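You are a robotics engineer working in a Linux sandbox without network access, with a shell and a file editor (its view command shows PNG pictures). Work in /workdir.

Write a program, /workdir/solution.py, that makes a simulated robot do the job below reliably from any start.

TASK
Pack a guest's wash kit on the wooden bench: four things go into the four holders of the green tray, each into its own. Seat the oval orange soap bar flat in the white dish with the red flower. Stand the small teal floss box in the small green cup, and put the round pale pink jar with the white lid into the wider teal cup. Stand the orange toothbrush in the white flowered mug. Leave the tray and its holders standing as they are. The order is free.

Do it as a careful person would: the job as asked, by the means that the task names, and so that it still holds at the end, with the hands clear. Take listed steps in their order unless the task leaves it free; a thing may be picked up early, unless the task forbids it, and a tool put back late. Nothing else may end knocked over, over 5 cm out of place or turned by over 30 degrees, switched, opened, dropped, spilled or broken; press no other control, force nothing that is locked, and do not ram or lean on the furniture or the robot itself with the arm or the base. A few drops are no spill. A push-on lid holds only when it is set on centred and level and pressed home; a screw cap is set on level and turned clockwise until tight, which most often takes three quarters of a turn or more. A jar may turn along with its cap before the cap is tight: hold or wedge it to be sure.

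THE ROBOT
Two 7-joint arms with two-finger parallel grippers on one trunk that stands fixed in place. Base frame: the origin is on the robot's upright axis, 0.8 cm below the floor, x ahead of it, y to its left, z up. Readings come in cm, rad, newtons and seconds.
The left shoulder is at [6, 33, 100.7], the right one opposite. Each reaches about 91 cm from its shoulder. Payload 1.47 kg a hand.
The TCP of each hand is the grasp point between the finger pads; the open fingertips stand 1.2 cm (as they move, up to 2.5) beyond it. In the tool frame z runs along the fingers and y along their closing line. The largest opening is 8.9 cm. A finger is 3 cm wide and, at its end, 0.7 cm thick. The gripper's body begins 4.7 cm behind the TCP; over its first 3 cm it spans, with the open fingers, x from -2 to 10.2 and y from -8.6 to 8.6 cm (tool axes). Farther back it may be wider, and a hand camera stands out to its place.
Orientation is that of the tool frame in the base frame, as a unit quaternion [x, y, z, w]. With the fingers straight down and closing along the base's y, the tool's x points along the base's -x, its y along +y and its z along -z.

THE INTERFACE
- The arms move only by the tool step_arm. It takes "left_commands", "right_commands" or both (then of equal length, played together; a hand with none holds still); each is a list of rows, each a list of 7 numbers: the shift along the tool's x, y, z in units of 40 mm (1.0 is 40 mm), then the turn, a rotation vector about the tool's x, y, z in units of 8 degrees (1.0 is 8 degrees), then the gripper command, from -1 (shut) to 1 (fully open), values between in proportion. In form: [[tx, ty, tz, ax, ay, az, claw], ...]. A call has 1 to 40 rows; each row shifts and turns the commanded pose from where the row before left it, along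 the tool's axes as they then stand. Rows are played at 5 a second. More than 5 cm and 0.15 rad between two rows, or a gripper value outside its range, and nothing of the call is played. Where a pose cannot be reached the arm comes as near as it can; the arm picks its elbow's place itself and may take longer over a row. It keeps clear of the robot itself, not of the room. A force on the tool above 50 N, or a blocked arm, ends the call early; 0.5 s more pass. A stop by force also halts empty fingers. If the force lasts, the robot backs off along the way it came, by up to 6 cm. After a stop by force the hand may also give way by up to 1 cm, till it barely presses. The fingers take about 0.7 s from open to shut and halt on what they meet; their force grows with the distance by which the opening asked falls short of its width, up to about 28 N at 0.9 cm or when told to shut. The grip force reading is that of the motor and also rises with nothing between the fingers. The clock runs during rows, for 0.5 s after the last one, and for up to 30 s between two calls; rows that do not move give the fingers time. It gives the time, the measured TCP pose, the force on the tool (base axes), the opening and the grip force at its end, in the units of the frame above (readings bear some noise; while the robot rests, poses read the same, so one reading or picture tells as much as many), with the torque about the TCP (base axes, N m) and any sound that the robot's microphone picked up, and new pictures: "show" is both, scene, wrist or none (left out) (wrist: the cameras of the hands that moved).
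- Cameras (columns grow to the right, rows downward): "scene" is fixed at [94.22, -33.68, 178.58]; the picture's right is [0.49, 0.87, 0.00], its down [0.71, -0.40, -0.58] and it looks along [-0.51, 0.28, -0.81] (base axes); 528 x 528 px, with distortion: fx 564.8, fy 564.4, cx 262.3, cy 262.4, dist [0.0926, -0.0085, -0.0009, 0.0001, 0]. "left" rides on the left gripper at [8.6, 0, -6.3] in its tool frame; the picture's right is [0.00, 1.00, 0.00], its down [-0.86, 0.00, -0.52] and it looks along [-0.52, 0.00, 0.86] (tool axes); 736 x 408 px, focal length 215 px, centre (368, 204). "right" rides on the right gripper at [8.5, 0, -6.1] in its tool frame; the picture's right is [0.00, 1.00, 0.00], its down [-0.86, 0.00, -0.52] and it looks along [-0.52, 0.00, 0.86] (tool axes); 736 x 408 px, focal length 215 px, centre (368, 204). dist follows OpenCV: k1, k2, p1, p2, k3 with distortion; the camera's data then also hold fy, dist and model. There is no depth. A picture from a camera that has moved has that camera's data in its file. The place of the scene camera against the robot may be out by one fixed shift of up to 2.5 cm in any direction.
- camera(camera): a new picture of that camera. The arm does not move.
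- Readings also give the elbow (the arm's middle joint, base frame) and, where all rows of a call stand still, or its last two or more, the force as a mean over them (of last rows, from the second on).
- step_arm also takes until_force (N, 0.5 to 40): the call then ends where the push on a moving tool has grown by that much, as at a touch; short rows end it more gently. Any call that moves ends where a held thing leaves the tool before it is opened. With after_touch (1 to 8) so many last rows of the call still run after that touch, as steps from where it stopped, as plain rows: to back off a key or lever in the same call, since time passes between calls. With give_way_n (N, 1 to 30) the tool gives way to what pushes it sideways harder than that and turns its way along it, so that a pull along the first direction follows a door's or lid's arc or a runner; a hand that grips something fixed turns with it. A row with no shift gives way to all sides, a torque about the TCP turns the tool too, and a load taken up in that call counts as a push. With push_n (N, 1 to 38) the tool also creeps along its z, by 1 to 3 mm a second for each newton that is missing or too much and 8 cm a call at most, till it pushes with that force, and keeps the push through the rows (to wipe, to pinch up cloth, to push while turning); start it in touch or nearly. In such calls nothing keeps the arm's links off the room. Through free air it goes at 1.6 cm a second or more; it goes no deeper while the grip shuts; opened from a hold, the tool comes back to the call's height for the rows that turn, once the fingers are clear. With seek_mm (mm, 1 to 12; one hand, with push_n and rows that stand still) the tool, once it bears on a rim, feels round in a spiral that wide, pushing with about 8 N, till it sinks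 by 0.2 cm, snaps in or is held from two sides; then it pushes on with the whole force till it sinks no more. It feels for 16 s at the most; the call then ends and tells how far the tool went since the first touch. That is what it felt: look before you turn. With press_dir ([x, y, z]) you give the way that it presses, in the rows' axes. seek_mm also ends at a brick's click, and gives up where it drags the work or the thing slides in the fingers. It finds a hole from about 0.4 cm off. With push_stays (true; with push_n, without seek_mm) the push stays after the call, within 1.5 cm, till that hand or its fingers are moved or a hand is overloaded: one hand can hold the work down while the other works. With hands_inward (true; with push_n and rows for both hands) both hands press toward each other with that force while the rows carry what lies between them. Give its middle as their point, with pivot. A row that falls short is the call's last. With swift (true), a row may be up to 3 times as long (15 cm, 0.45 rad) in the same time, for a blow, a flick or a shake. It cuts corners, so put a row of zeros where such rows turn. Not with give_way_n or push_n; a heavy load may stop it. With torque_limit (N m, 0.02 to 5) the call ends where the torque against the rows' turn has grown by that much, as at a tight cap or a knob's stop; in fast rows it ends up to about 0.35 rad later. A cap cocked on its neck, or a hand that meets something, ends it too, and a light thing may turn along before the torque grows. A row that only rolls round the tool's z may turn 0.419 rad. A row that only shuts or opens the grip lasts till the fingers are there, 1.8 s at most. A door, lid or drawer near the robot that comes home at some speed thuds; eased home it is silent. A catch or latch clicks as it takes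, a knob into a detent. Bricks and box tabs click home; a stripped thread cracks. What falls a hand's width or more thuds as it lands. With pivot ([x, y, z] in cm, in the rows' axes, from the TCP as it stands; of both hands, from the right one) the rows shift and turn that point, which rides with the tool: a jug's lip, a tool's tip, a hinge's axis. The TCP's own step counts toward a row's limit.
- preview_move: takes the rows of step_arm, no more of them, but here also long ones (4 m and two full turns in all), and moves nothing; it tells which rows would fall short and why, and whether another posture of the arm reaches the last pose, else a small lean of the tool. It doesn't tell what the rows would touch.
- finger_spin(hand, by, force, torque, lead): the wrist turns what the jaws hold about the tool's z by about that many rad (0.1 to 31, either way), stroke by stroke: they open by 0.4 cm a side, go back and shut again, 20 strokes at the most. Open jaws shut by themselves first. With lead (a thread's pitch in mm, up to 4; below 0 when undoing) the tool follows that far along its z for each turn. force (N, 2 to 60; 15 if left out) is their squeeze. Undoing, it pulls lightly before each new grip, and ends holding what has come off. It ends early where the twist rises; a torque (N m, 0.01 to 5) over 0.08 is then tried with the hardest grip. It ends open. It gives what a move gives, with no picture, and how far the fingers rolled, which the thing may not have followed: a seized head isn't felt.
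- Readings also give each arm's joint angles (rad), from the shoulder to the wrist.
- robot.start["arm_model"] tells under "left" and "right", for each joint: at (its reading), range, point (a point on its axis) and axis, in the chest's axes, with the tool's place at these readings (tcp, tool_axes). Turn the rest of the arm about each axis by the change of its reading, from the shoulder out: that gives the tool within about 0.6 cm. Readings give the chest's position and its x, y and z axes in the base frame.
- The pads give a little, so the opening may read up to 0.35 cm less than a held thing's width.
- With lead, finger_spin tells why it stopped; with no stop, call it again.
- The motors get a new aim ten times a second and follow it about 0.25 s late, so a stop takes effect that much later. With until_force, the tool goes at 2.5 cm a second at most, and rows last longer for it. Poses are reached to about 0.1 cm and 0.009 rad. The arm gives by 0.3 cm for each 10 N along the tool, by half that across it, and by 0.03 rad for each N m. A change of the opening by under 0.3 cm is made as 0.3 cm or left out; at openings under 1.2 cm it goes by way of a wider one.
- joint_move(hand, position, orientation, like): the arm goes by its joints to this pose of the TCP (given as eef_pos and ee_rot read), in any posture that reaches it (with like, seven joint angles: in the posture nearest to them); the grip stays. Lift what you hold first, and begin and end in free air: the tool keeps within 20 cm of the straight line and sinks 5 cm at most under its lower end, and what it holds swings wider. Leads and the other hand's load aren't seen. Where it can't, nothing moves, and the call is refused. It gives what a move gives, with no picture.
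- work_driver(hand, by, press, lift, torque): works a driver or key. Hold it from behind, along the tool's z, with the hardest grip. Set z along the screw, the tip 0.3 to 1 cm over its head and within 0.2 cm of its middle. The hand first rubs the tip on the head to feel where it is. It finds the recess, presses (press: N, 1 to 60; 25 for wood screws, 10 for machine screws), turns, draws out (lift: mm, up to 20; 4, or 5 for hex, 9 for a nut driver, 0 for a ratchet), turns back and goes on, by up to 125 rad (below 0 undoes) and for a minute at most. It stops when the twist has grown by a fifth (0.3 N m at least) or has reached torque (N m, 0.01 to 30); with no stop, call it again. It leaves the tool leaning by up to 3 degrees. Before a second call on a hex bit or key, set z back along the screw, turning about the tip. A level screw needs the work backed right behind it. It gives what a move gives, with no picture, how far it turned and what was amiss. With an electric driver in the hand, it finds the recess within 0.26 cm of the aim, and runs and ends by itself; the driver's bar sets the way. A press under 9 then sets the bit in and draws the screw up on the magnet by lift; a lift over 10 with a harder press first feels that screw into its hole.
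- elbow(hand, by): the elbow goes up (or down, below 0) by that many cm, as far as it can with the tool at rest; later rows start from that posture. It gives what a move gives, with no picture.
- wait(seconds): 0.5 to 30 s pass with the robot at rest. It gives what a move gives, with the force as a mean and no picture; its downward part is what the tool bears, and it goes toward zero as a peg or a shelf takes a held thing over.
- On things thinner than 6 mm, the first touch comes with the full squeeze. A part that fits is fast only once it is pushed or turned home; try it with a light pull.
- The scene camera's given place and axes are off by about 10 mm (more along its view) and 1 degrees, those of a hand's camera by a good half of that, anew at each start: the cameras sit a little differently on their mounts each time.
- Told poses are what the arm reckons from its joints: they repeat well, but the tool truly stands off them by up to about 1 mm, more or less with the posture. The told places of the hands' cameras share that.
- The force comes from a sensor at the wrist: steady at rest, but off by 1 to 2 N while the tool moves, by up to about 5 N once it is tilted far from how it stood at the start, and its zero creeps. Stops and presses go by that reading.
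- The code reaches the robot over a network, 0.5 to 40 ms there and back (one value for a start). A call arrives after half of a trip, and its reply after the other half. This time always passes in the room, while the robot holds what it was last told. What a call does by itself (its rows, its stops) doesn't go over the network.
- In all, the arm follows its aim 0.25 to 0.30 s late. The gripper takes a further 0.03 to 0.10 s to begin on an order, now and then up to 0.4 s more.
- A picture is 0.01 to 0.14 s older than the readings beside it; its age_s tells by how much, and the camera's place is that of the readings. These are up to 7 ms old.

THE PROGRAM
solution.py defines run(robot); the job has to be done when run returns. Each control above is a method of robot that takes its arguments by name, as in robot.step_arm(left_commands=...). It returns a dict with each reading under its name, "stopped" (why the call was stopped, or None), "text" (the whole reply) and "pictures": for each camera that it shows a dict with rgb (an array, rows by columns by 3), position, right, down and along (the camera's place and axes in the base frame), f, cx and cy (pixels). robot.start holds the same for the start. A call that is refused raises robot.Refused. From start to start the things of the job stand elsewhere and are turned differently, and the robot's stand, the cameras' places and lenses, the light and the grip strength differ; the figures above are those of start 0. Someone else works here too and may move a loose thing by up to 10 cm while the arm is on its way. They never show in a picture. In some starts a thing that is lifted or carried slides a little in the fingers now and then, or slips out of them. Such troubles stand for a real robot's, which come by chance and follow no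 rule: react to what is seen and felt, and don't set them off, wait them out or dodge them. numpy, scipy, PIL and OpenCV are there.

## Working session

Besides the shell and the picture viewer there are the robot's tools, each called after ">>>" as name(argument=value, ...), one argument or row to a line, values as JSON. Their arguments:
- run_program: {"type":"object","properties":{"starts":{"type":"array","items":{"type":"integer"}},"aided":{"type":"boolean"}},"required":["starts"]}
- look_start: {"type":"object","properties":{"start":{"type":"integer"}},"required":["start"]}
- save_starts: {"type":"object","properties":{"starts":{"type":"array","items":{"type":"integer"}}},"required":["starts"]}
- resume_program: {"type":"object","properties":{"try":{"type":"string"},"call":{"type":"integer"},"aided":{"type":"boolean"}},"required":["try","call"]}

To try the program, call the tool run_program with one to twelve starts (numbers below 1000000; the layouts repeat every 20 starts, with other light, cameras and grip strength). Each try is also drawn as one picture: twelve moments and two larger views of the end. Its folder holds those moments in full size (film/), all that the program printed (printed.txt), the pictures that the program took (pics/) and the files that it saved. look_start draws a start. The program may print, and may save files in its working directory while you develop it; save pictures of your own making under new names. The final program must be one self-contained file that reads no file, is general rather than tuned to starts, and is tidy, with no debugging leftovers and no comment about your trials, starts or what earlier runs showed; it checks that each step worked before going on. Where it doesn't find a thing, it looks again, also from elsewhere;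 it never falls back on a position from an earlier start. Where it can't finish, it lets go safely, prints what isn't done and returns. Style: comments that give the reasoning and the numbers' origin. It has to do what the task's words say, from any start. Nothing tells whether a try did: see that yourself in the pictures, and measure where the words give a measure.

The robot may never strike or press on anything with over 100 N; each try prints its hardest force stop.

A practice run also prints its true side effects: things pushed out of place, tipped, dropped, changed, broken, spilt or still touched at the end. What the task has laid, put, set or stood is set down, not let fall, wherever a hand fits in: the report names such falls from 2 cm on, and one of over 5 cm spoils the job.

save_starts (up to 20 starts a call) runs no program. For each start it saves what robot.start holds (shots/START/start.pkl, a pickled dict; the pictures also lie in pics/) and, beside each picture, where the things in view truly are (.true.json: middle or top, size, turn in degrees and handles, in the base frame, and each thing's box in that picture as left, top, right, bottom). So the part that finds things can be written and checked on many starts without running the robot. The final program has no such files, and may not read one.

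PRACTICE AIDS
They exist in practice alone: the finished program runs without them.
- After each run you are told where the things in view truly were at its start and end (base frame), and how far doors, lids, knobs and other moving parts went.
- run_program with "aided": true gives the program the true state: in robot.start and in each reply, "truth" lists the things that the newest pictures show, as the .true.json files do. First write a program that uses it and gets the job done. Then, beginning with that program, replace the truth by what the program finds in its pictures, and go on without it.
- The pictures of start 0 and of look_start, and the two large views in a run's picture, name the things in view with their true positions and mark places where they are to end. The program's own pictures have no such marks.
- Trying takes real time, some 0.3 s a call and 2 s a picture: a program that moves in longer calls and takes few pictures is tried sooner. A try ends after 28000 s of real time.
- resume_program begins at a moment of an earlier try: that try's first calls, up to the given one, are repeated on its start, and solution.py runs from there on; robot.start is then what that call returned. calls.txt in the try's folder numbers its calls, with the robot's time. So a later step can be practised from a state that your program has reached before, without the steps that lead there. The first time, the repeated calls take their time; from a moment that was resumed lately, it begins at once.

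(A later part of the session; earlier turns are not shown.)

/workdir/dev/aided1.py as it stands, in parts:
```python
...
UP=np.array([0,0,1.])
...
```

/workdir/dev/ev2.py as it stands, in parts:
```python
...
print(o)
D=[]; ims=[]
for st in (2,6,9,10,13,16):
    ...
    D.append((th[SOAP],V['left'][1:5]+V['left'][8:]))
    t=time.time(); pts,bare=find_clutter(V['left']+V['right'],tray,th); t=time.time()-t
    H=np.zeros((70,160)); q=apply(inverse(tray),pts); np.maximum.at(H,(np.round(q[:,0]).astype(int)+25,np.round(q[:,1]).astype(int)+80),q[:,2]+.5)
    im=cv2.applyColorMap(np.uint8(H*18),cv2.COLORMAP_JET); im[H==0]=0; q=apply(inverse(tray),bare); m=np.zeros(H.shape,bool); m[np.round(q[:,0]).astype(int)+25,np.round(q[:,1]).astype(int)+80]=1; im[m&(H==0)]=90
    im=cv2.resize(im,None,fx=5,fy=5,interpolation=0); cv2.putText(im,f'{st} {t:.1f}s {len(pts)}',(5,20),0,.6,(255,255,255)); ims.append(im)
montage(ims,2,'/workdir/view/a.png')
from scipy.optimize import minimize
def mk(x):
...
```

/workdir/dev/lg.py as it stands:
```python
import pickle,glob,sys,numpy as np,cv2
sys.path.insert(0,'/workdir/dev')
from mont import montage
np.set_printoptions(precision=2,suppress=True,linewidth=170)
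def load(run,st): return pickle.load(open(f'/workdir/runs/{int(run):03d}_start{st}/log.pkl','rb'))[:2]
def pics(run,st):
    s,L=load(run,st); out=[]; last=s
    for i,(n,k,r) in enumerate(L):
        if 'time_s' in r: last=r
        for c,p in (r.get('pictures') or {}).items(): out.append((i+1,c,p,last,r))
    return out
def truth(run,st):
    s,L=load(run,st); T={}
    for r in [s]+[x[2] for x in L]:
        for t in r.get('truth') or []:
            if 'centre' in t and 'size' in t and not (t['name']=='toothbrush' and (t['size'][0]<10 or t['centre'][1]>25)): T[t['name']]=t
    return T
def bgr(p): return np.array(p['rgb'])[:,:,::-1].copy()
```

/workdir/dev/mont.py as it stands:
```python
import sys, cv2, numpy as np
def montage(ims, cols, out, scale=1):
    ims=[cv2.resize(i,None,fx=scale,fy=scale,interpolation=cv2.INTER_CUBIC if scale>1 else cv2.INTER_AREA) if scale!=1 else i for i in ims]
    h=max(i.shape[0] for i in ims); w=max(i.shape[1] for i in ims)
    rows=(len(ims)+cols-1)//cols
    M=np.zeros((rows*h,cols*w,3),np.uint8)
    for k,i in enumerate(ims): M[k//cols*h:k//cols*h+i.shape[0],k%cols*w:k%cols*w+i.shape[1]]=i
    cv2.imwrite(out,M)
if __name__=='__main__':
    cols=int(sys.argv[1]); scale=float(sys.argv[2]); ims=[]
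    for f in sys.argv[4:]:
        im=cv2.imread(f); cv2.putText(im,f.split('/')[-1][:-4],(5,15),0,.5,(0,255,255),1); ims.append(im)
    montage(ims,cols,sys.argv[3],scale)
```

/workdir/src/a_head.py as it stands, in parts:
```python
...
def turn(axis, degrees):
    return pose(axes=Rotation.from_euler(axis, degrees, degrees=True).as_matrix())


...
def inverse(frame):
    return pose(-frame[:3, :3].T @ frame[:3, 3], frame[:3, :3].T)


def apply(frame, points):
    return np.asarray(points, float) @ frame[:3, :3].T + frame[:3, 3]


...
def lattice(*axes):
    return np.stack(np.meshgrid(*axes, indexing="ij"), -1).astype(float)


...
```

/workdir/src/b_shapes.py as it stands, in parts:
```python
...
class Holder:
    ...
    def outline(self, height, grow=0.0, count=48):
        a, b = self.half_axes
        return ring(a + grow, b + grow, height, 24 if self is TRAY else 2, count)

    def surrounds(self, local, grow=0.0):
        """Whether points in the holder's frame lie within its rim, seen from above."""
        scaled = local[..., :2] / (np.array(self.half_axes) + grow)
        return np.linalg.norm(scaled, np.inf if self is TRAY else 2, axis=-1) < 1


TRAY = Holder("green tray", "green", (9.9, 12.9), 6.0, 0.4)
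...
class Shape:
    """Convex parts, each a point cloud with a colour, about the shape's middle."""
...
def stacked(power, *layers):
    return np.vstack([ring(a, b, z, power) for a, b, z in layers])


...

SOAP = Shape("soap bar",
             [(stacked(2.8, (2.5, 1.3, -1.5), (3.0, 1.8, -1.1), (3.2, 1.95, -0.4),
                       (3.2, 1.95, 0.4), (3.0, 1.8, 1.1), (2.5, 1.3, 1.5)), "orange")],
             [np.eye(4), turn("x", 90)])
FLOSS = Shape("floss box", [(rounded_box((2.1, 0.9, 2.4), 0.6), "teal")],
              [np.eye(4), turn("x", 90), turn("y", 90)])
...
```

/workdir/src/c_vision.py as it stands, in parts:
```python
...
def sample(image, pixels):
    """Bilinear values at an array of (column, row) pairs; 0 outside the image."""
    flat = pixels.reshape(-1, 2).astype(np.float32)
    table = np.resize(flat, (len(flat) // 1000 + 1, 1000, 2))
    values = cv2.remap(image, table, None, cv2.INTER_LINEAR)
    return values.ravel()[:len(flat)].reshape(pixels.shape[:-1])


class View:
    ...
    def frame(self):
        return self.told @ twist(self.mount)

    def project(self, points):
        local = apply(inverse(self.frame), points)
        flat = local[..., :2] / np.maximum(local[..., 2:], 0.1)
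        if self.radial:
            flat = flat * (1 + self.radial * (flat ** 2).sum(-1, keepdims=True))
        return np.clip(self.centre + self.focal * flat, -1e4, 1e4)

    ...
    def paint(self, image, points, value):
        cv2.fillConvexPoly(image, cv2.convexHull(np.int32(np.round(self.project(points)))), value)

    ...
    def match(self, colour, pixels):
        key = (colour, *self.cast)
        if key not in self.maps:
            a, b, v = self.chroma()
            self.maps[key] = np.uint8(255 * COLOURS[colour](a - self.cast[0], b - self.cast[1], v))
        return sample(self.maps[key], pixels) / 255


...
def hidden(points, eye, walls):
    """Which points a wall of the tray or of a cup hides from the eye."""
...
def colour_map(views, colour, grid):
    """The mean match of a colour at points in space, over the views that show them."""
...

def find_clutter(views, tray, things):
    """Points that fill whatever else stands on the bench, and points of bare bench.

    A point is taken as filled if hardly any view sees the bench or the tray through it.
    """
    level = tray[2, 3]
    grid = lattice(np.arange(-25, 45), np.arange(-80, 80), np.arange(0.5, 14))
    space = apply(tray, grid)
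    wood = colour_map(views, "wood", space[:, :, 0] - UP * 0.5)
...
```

```bash
cd /workdir && cat runs/004_start0/out.txt | cut -c1-210 | head -80; P=runs/004_start0/pics; python dev/mont.py 3 0.75 view/a.png $P/008_left.png $P/010_left.png $P/021_left.png $P/026_left.png $P/033_left.png $P/047_left.png $P/056_left.png $P/073_right.png $P/082_right.png $P/093_right.png $P/098_right.png $P/104_right.png
```

```text
hover 12.4 lip balm jar tcp [ 53.28  20.28 104.61] w 7.2 0.1 obj [53.3 20.4 88.7] -96.0 0 in hand [-0.05 -0.08 15.91] []
hover 13.3 lip balm jar tcp [53.27 20.48 96.53] w 7.2 0.1 obj [53.3 20.4 88.7] -96.0 0 in hand [0.07 0.06 7.83] []
gripped 15.9 lip balm jar tcp [53.31 20.42 92.53] w 5.17 27.4 obj [53.3 20.4 88.7] -96.0 0 in hand [-0.01  0.02  3.83] []
lift 16.8 lip balm jar tcp [53.3  20.38 95.44] w 5.17 27.9 obj [53.3 20.4 91.6] -96.0 0 in hand [-0.01 -0.02  3.84] []
lift 18.1 lip balm jar tcp [ 53.31  20.5  104.55] w 5.17 27.6 obj [ 53.3  20.5 100.7] -96.0 1 in hand [ 0.02 -0.02  3.85] []
over 20.6 lip balm jar tcp [ 63.11   2.27 105.05] w 5.17 27.3 obj [ 63.1   2.3 101.2] -95.0 0 in hand [-0.02  0.01  3.85] []
in 22.1 lip balm jar tcp [63.09  2.29 97.61] w 5.17 27.9 obj [63.2  2.3 93.8] -96.0 0 in hand [ 0.07 -0.06  3.81] []
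  stopped: stopped in row 9 (left hand): the force on the tool changed by as much as was asked; the commanded pose now lies on the row's line, as far along as the tool got
down 24.4 lip balm jar tcp [63.13  2.28 96.48] w 5.17 27.1 obj [63.2  2.3 92.7] -96.0 0 in hand [ 0.03 -0.05  3.78] []
tip over rim 0.012185042454203376
open 25.3 lip balm jar tcp [63.14  2.28 96.49] w 5.76 0.1 obj [62.9  2.1 89.6] -96.0 0 in hand [-0.15  0.24  6.89] []
  off [-0.12  0.02 -1.74] [0.449, 0.909, 0.204, 0.391, -0.166, 1.848, 0.182]
done 27.3 lip balm jar tcp [ 63.02   2.3  106.75] w 5.76 0.3 obj [62.9  2.1 89.6] -96.0 0 in hand [-0.08  0.2  17.15] []
  off [0.07 0.12 0.12] [-0.016, 0.017, -0.002, 1.861, -0.003, 1.264, -0.508]
hover 29.8 honey soap bar tcp [ 54.37  33.92 102.31] w 5.76 0.0 obj [54.3 33.8 88.3] -28.0 0 in hand [ 0.01  0.19 14.01] []
hover 30.7 honey soap bar tcp [54.29 33.74 94.27] w 5.76 0.0 obj [54.3 33.8 88.3] -28.0 0 in hand [-0.03 -0.08  5.97] []
  off [ 0.01 -0.06 -0.14] [-0.012, 0.12, -0.002, 2.096, -0.003, 0.927, -0.501]
gripped 33.3 honey soap bar tcp [54.32 33.73 90.09] w 3.8 27.8 obj [54.3 33.8 88.3] -28.0 0 in hand [-0.05 -0.05  1.79] []
lift 34.4 honey soap bar tcp [54.27 33.86 93.29] w 3.8 27.8 obj [54.3 33.9 91.5] -29.0 0 in hand [ 0.01 -0.06  1.79] []
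lift 35.8 honey soap bar tcp [ 54.33  33.76 102.16] w 3.8 27.7 obj [ 54.3  33.8 100.4] -28.0 0 in hand [-0.05 -0.01  1.76] []
over 39.4 honey soap bar tcp [ 53.03   2.34 102.25] w 3.8 27.9 obj [ 53.1   2.3 100.5] 84.0 0 in hand [-0.03  0.08  1.75] []
in 41.3 honey soap bar tcp [53.05  2.31 92.24] w 3.8 27.9 obj [53.1  2.3 90.4] 83.0 0 in hand [0.   0.05 1.84] []
  stopped: stopped in row 11 (left hand): the force on the tool changed by as much as was asked; the commanded pose now lies on the row's line, as far along as the tool got
down 44.0 honey soap bar tcp [53.03  2.32 91.11] w 3.8 27.7 obj [53.1  2.3 89.3] 83.0 0 in hand [-0.01  0.08  1.81] []
open 44.9 honey soap bar tcp [53.03  2.32 91.11] w 4.41 0.1 obj [53.1  2.3 89.3] 83.0 0 in hand [-0.01  0.08  1.81] []
done 46.8 honey soap bar tcp [ 53.     2.3  103.07] w 4.41 0.1 obj [53.1  2.3 89.3] 83.0 0 in hand [-0.01  0.   13.77] []
  off [-0.21  0.04  0.02] [0.239, -0.398, -0.141, 2.196, -0.105, 0.998, 0.143]
hover 52.3 dental floss box tcp [ 54.78 -34.08 104.72] w 3.8 0.1 obj [ 54.7 -34.1  89.2] 118.0 0 in hand [-0.01 -0.03 15.52] []
hover 53.4 dental floss box tcp [ 54.64 -34.1   96.64] w 3.8 0.0 obj [ 54.7 -34.1  89.2] 118.0 0 in hand [ 0.02 -0.01  7.44] []
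gripped 55.6 dental floss box tcp [ 54.7  -34.12  92.7 ] w 1.81 28.4 obj [ 54.8 -34.1  89.2] 118.0 0 in hand [ 0.03 -0.1   3.5 ] []
lift 56.5 dental floss box tcp [ 54.72 -34.03  95.76] w 1.81 27.6 obj [ 54.8 -34.1  92.3] 118.0 0 in hand [ 0.1  -0.04  3.46] []
lift 57.9 dental floss box tcp [ 54.63 -34.13 104.68] w 1.81 27.7 obj [ 54.7 -34.1 101.2] 118.0 0 in hand [ 0.   -0.07  3.48] []
over 60.4 dental floss box tcp [ 50.96 -10.04 104.75] w 1.81 27.7 obj [ 51.  -10.  101.3] 120.0 0 in hand [-0.01 -0.07  3.45] []
in 62.3 dental floss box tcp [ 50.88 -10.02  94.75] w 1.81 27.9 obj [ 50.9 -10.   91.2] 120.0 0 in hand [-0.02 -0.01  3.55] []
  stopped: stopped in row 10 (right hand): the force on the tool changed by as much as was asked; the commanded pose now lies on the row's line, as far along as the tool got
down 64.9 dental floss box tcp [50.88 -9.98 93.64] w 1.81 28.2 obj [ 50.9 -10.   90.1] 120.0 0 in hand [0.02 0.01 3.54] []
open 65.8 dental floss box tcp [50.87 -9.97 93.62] w 2.39 0.2 obj [ 50.9 -10.   90.1] 120.0 0 in hand [ 0.05 -0.01  3.52] []
done 67.7 dental floss box tcp [ 50.86  -9.99 105.55] w 2.39 0.1 obj [ 50.9 -10.   90.1] 121.0 0 in hand [ 0.06 -0.05 15.45] []
  off [-0.09 -0.08  0.1 ] [0.042, 0.161, -0.148, 1.564, -0.129, 1.627, -0.627]
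hover 71.0 toothbrush tcp [ 52.63 -41.06 105.77] w 2.68 0.2 obj [ 48.7 -43.3  87.6] 30.0 0 in hand [ 0.29 -0.01 18.72] []
hover 72.2 toothbrush tcp [ 52.71 -40.94  93.61] w 2.68 0.3 obj [ 48.7 -43.3  87.6] 30.0 0 in hand [-2.95  0.01  7.01] []
gripped 74.7 toothbrush tcp [ 52.74 -41.01  89.68] w 0.8 28.1 obj [ 48.7 -43.3  87.6] 30.0 0 in hand [-3.93 -0.03  3.23] []
  stopped: stopped in row 5 (right hand): the held thing left the tool; the commanded pose is now the measured one
lift 76.2 toothbrush tcp [ 52.69 -40.98  99.71] w 0.0 22.7 obj [ 49.9 -42.6  87.6] 30.0 0 in hand [-0.01 -0.01 12.53] []
lift 78.7 toothbrush tcp [ 52.7  -40.95 113.61] w 0.0 22.9 obj [ 49.9 -42.6  87.6] 30.0 0 in hand [-22.72   0.65  13.06] []
over 82.9 toothbrush tcp [ 66.67  -8.92 114.12] w 0.0 22.1 obj [ 49.9 -42.6  87.6] 30.0 0 in hand [-37.66  25.81  -5.87] []
in 85.0 toothbrush tcp [ 62.68 -10.19 103.5 ] w 0.0 22.5 obj [ 49.9 -42.6  87.6] 30.0 0 in hand [-26.52  26.17  -8.84] []
down 88.1 toothbrush tcp [ 61.91 -10.72 101.1 ] w 0.0 23.0 obj [ 49.9 -42.6  87.6] 30.0 0 in hand [-24.09  25.93  -9.51] []
open 89.1 toothbrush tcp [ 61.9  -10.69 101.08] w 2.49 0.0 obj [ 49.9 -42.6  87.6] 30.0 0 in hand [-24.07  25.96  -9.53] []
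done 90.2 toothbrush tcp [ 56.63 -12.61 105.3 ] w 2.49 0.1 obj [ 49.9 -42.6  87.6] 30.0 0 in hand [-24.17  25.84  -2.46] []
```

View /workdir/view/a.png

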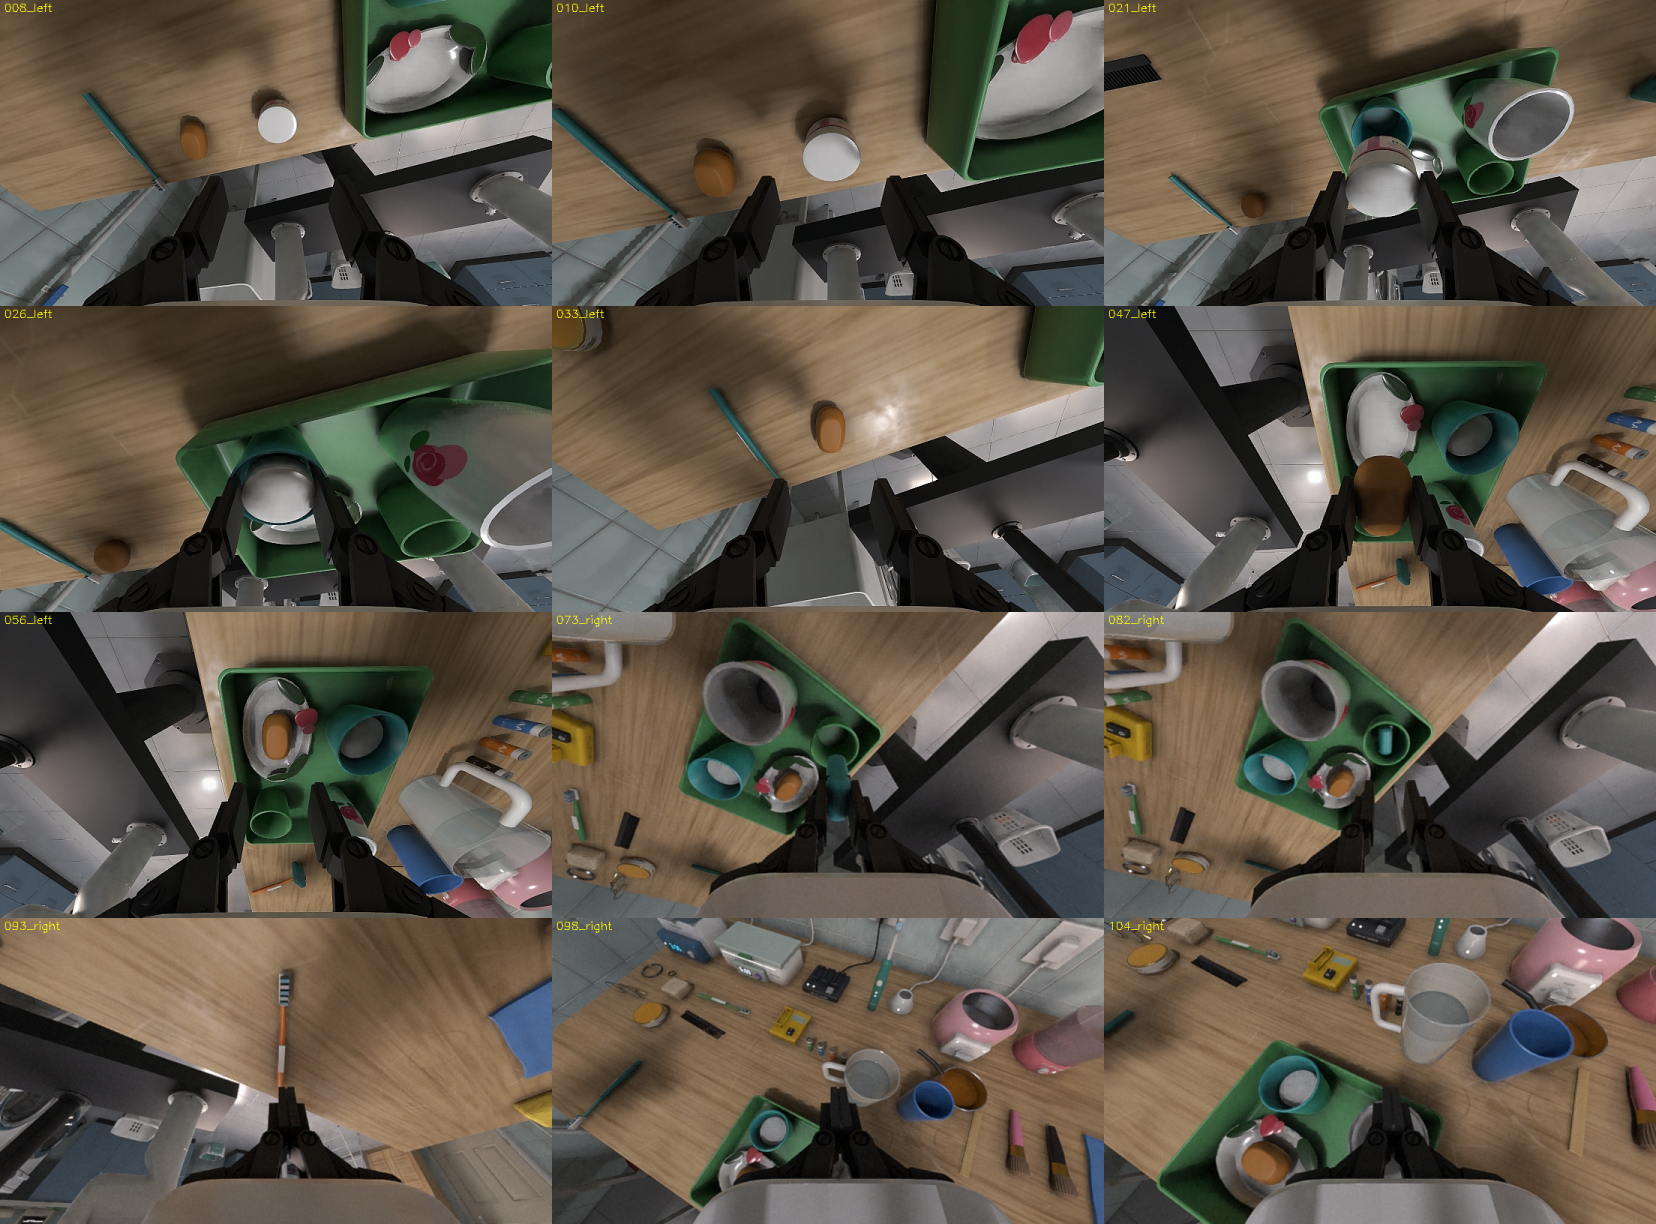

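```bash
cd /workdir && python - <<'E'
import sys; sys.path.insert(0,'dev')
from lg import *
import json
for run in (2,3,5):
    try: s,L=load(run,0)
    except Exception as e: print(run,e); continue
    n=0
    for name,k,r in L:
        if name=='preview_move' and n<3:
            n+=1; print(run,{a:(str(b)[:500]) for a,b in r.items() if a!='truth'})
s=pickle.load(open('shots/0/start.pkl','rb')); print(s.keys()); print([j['range'] for j in s['arm_model']['left']['joints']])
for i in range(20):
    T={}
    for c in ('scene','left','right'):
        for t in json.load(open(f'shots/{i}/pics/000_{c}.true.json'))['things']:
            if 'centre' in t and not (t['name']=='toothbrush' and (t['size'][0]<10 or t['centre'][1]>25)): T[t['name']]=t
    s=pickle.load(open(f'shots/{i}/start.pkl','rb'))
    print(i,*[f"{n[:6]} {T[n]['centre'][0]:.0f},{T[n]['centre'][1]:.0f}/{T[n]['yaw']:.0f}" if n in T else n[:6]+' ?' for n in ('peg tray','lip balm jar','honey soap bar','dental floss box','toothbrush')],np.round(s['left_eef_pos']),np.round(s['right_eef_pos']))
E
```

```text
2 {'stopped': 'None', 'text': 'left hand would fall short: row 6, 7, 8, 9, 10, 11, 12 (row 6: the arm is stretched; short by 2.8 cm and 0.0 rad; no clear posture reaches the last pose from here)', 'left hand would fall short': 'row 6, 7, 8, 9, 10, 11, 12 (row 6: the arm is stretched; short by 2.8 cm and 0.0 rad; no clear posture reaches the last pose from here)', 'pictures': '{}'}
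dict_keys(['stopped', 'text', 'time_s', 'left_eef_pos', 'left_ee_rot', 'left_contact_force', 'left_wrist_torque', 'left_gripper_width', 'left_finger_force', 'left_joint angles', 'left_elbow', 'right_eef_pos', 'right_ee_rot', 'right_contact_force', 'right_wrist_torque', 'right_gripper_width', 'right_finger_force', 'right_joint angles', 'right_elbow', 'chest position', 'chest axes', 'pictures', 'arm_model'])Traceback (most recent call last):
  File "<stdin>", line 11, in <module>
KeyError: 'joints'
```

```bash
cd /workdir && python - <<'E'
import sys; sys.path.insert(0,'dev')
from lg import *
import json
s=pickle.load(open('shots/0/start.pkl','rb')); print(str(s['arm_model']['left'])[:1300])
for i in range(20):
    T={}
    for c in ('scene','left','right'):
        for t in json.load(open(f'shots/{i}/pics/000_{c}.true.json'))['things']:
            if 'centre' in t and not (t['name']=='toothbrush' and (t['size'][0]<10 or t['centre'][1]>25)): T[t['name']]=t
    s=pickle.load(open(f'shots/{i}/start.pkl','rb'))
    print(i,*[f"{n[:4]} {T[n]['centre'][0]:.0f},{T[n]['centre'][1]:.0f}/{T[n]['yaw']:.0f}" if n in T else n[:4]+' ?' for n in ('lip balm jar','honey soap bar','dental floss box','toothbrush')],*np.round(s['left_eef_pos']).astype(int),'|',*np.round(s['right_eef_pos']).astype(int))
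E
```

```text
{'at': [0.70599, -0.29828, 0.0288, 1.49173, 0.00873, 1.94883, -2.40611], 'range': [[-3.05433, 3.05433], [-2.02458, 2.05949], [-3.05433, 3.05433], [-0.05236, 3.15905], [-3.05433, 3.05433], [-1.65806, 3.10669], [-3.05433, 3.05433]], 'point': [[6.0, 33.0, 0.0], [6.0, 33.0, 0.0], [-0.55, 38.59, 28.01], [3.17, 35.22, 29.55], [24.59, 15.69, 49.37], [24.59, 15.69, 49.37], [30.21, 10.59, 39.66]], 'axis': [[0.0, 0.0, -1.0], [0.6488, 0.761, 0.0], [0.2236, -0.1907, -0.9558], [0.6695, 0.7428, 0.0085], [-0.6885, 0.6247, -0.3683], [0.6719, 0.7407, 0.0004], [0.0004, -0.0008, 1.0]], 'slides': [False, False, False, False, False, False, False], 'tcp': [30.21, 10.6, 24.68], 'tool_axes': [[-1.0, 0.0012, 0.0004], [0.0012, 1.0, 0.0008], [-0.0004, 0.0008, -1.0]]}
0 lip  53,20/-96 hone 54,34/-28 dent 55,-34/118 toot 49,-43/30 30 11 125 | 34 -20 116
1 lip  50,29/-91 hone 44,43/90 dent 70,-17/163 toot 61,-34/-148 35 17 123 | 36 -16 125
2 lip  63,29/-88 hone 65,43/94 dent 59,-33/-158 toot 74,-32/-115 36 16 123 | 37 -13 120
3 lip  56,26/-91 hone 77,31/-40 dent 68,-22/-165 toot 54,-35/148 36 15 121 | 36 -60 118
4 lip  50,22/-92 hone 58,35/99 dent 44,-18/95 toot 50,-28/97 37 14 120 | 37 -12 116
5 lip  52,25/-94 hone 65,35/56 dent 62,-28/-23 toot 53,-47/-139 35 16 117 | 35 -17 121
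6 lip  58,24/-94 hone 85,13/-113 dent 52,-40/177 toot 69,-23/12 37 12 120 | 36 -16 123
7 lip  50,31/-85 hone 68,30/-131 dent 64,-13/-133 toot 51,-28/110 35 17 120 | 31 -7 124
8 lip  50,26/-90 hone 76,26/164 dent 44,-20/67 toot 54,-26/6 35 18 119 | 35 -17 120
9 lip  48,28/-88 hone 63,52/155 dent 53,-21/-68 toot 50,-39/92 33 21 117 | 36 -14 115
10 lip  32,25/-91 hone 39,45/16 dent 29,-35/43 toot 44,-50/3 38 10 123 | 34 -20 123
11 lip  54,31/-89 hone 61,48/92 dent 63,-32/-144 toot 62,-24/-15 33 22 120 | 38 -57 112
12 lip  52,32/-85 hone 65,58/105 dent 65,-8/-87 toot 61,-39/-9 31 24 115 | 39 -55 115
13 lip  46,30/-83 hone 68,37/4 dent 63,-15/77 toot 49,-17/-81 33 21 117 | 31 -7 124
14 lip  43,29/-88 hone 66,24/-110 dent 57,-28/-65 toot 61,-16/52 36 15 124 | 46 -65 113
15 lip  56,23/-92 hone 77,11/120 dent 67,-23/89 toot 58,-42/14 37 12 116 | 34 -20 118
16 lip  51,25/-89 hone 54,41/2 dent 53,-15/126 toot 60,-38/129 37 13 120 | 36 -16 124
17 lip  57,23/-97 hone 70,19/161 dent 69,-25/-109 toot 47,-29/111 31 10 125 | 34 -61 121
18 lip  51,26/-89 hone 45,42/149 dent 50,-43/-177 toot 63,-49/138 37 13 124 | 36 -15 118
19 lip  55,29/-89 hone 67,42/-136 dent 49,-18/-37 toot 69,-40/15 40 24 115 | 36 -15 125
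```

```bash
cd /workdir && python - <<'E'
import re
s=open('src/b_shapes.py').read()
old=s[s.index('SOAP = Shape('):s.index('FLOSS = Shape(')]
new='''SOAP = Shape("soap bar",
             [(stacked(2.6, (2.35, 1.25, -1.5), (3.2, 1.98, -0.2), (3.2, 1.98, 0.2), (2.35, 1.25, 1.5)), "orange")],
             [np.eye(4), turn("x", 90)])
'''
s=s.replace(old,new)
open('src/b_shapes.py','w').write(s)
s=open('src/c_vision.py').read()
s=s[:s.index('def find_clutter')]+'''def find_clutter(views, tray, known):
    """Points that fill whatever else stands on the bench, and points of bare bench.

    A point counts as filled if hardly any view sees the bench or the tray through it.
    known holds the point clouds of things that are accounted for; their pixels say nothing.
    """
    grid = lattice(np.arange(-30, 45), np.arange(-80, 80), np.arange(0.5, 14))
    space = apply(tray, grid)
    ground = space[:, :, 0] - UP * 0.5
    bare = colour_map(views, "wood", ground) > 0.6
    boards = cv2.morphologyEx(np.uint8(bare), cv2.MORPH_OPEN, np.ones((5, 5)))
    cv2.fillConvexPoly(boards, cv2.convexHull(cv2.findNonZero(boards)), 1)
    front = grid[boards > 0, 0, 0].min()
    inland = (cv2.erode(boards, np.ones((5, 5))) > 0) & ~TRAY.surrounds(grid[:, :, 0], 1.5)

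    def filled(points):
        clear, count = 0, 0
        for view in views:
            usable, on_tray = view.open.copy(), np.zeros_like(view.open)
            for cloud in known:
                view.paint(usable, cloud, 0)
            view.paint(on_tray, apply(tray, np.vstack([TRAY.outline(0), TRAY.outline(TRAY.rim)])), 1)
            pixels, eye = view.project(points), view.frame[:3, 3]
            beyond = eye + (points - eye) * (tray[2, 3] - eye[2]) / (points[:, 2:] - eye[2])
            seen = ((sample(cv2.erode(usable, np.ones((7, 7))), pixels) > 250) & ~hidden(points, eye, {TRAY: tray})
                    & (apply(inverse(tray), beyond)[:, 0] > front + 1))
            clear, count = clear + seen * np.maximum(view.match("wood", pixels), sample(on_tray, pixels)), count + seen
        return (count >= 3) & (clear <= 0.25 * count)

    # What stands on a bench leans out little beyond its foot; a jug's handle by 4.5 cm.
    foot = np.zeros(inland.shape, bool)
    foot[inland] = filled(space[inland, 0])
    near = ndimage.distance_transform_edt(~foot)[..., None] <= np.minimum(grid[..., 2] / 2, 4.5)
    points = space[near & inland[..., None]]
    return points[filled(points)], ground[bare]
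'''
open('src/c_vision.py','w').write(s)
s=open('dev/ev2.py').read()
s=s[:s.index("o=''")]+s[s.index('D=[]; ims=[]'):s.index('from scipy.optimize import minimize')]
s=s.replace("tray,th)","tray,[apply(p,sh.points) for sh,p in th.items()])").replace('(70,160)','(75,160)').replace('+25,','+30,')
s=s.replace("    im=cv2.resize(im,","    for sh,p in th.items():\n        q=np.round(apply(inverse(tray)@p,sh.points)).astype(int); im[q[:,0]+30,q[:,1]+80]=255\n    im=cv2.resize(im,")
open('dev/ev2.py','w').write(s)
E
cd dev && python ev2.py
```

```text
(no output)
```

View /workdir/view/a.png

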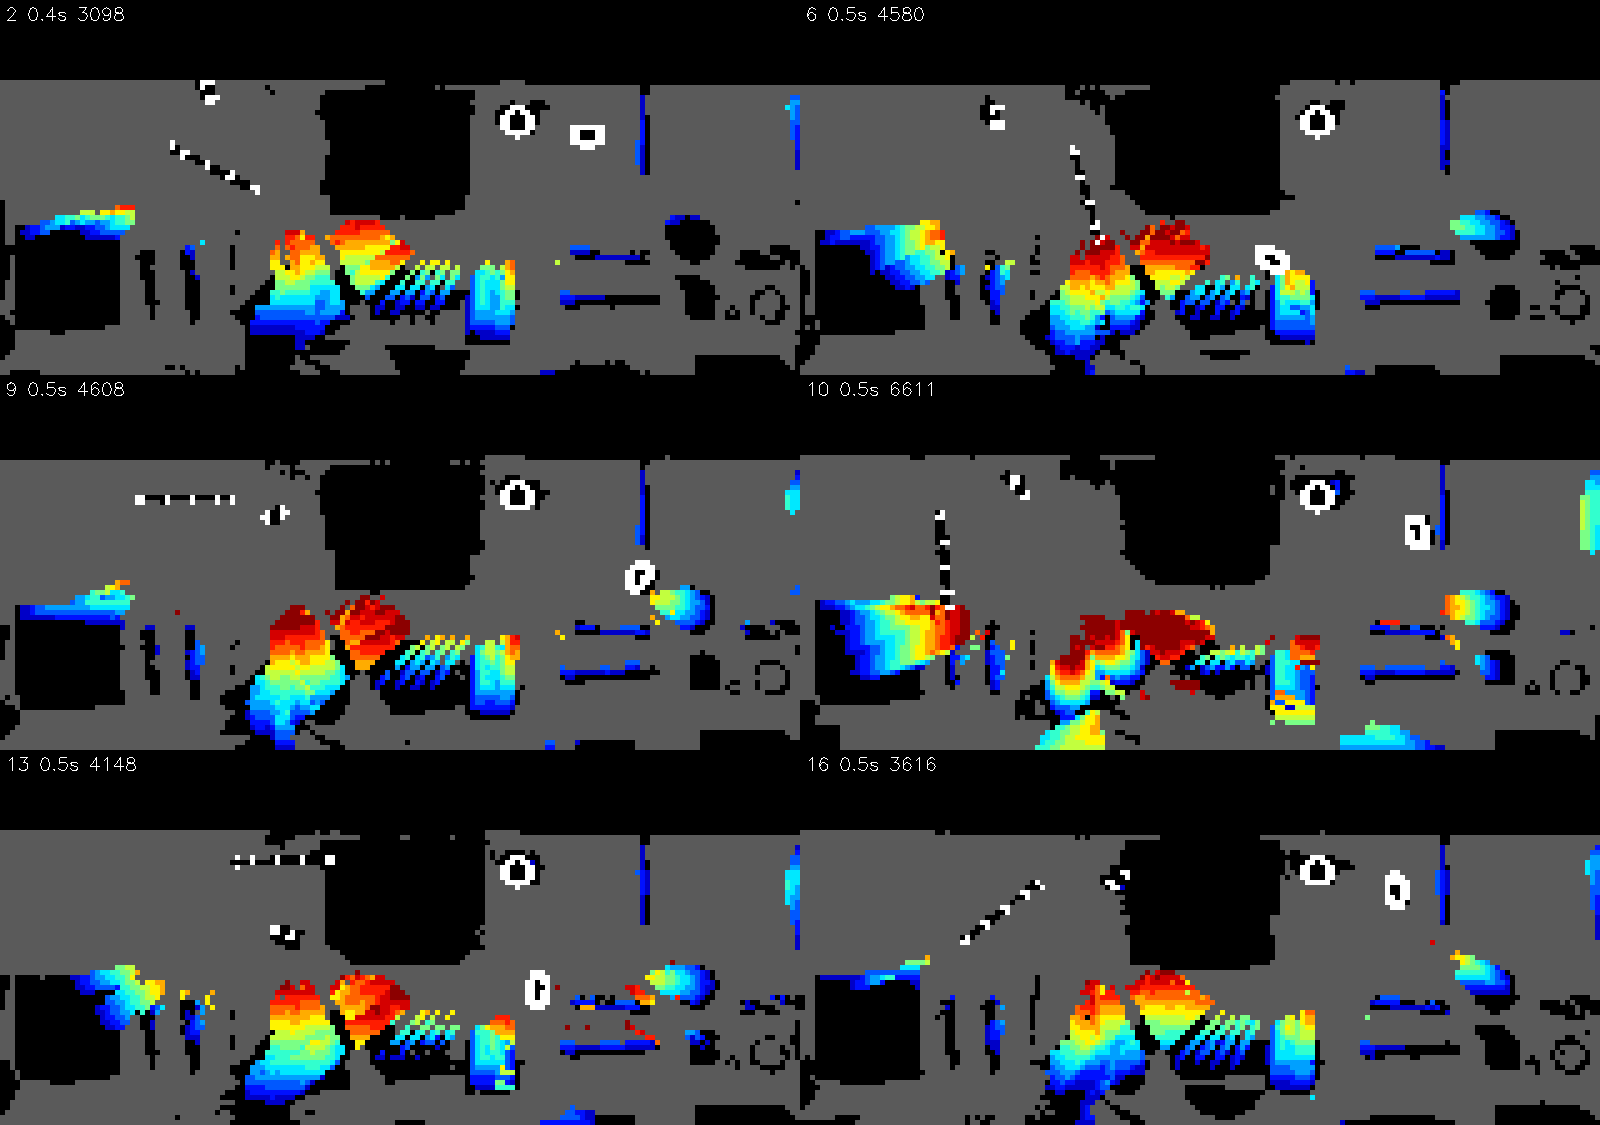

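```bash
cd /workdir && python - <<'E'
s=open('src/c_vision.py').read()
s=s.replace("(count >= 3) & (clear <= 0.25 * count)","(count >= 2) & (clear < 0.9)")
s=s.replace('''    points = space[near & inland[..., None]]
    return points[filled(points)], ground[bare]
''','''    solid = near & inland[..., None]
    solid[solid] = filled(space[solid])
    return space[ndimage.binary_propagation(solid & (grid[..., 2] < 1), np.ones((3, 3, 3)), solid)], ground[bare]
''')
open('src/c_vision.py','w').write(s)
E
cd dev && python ev2.py
```

```text
(no output)
```

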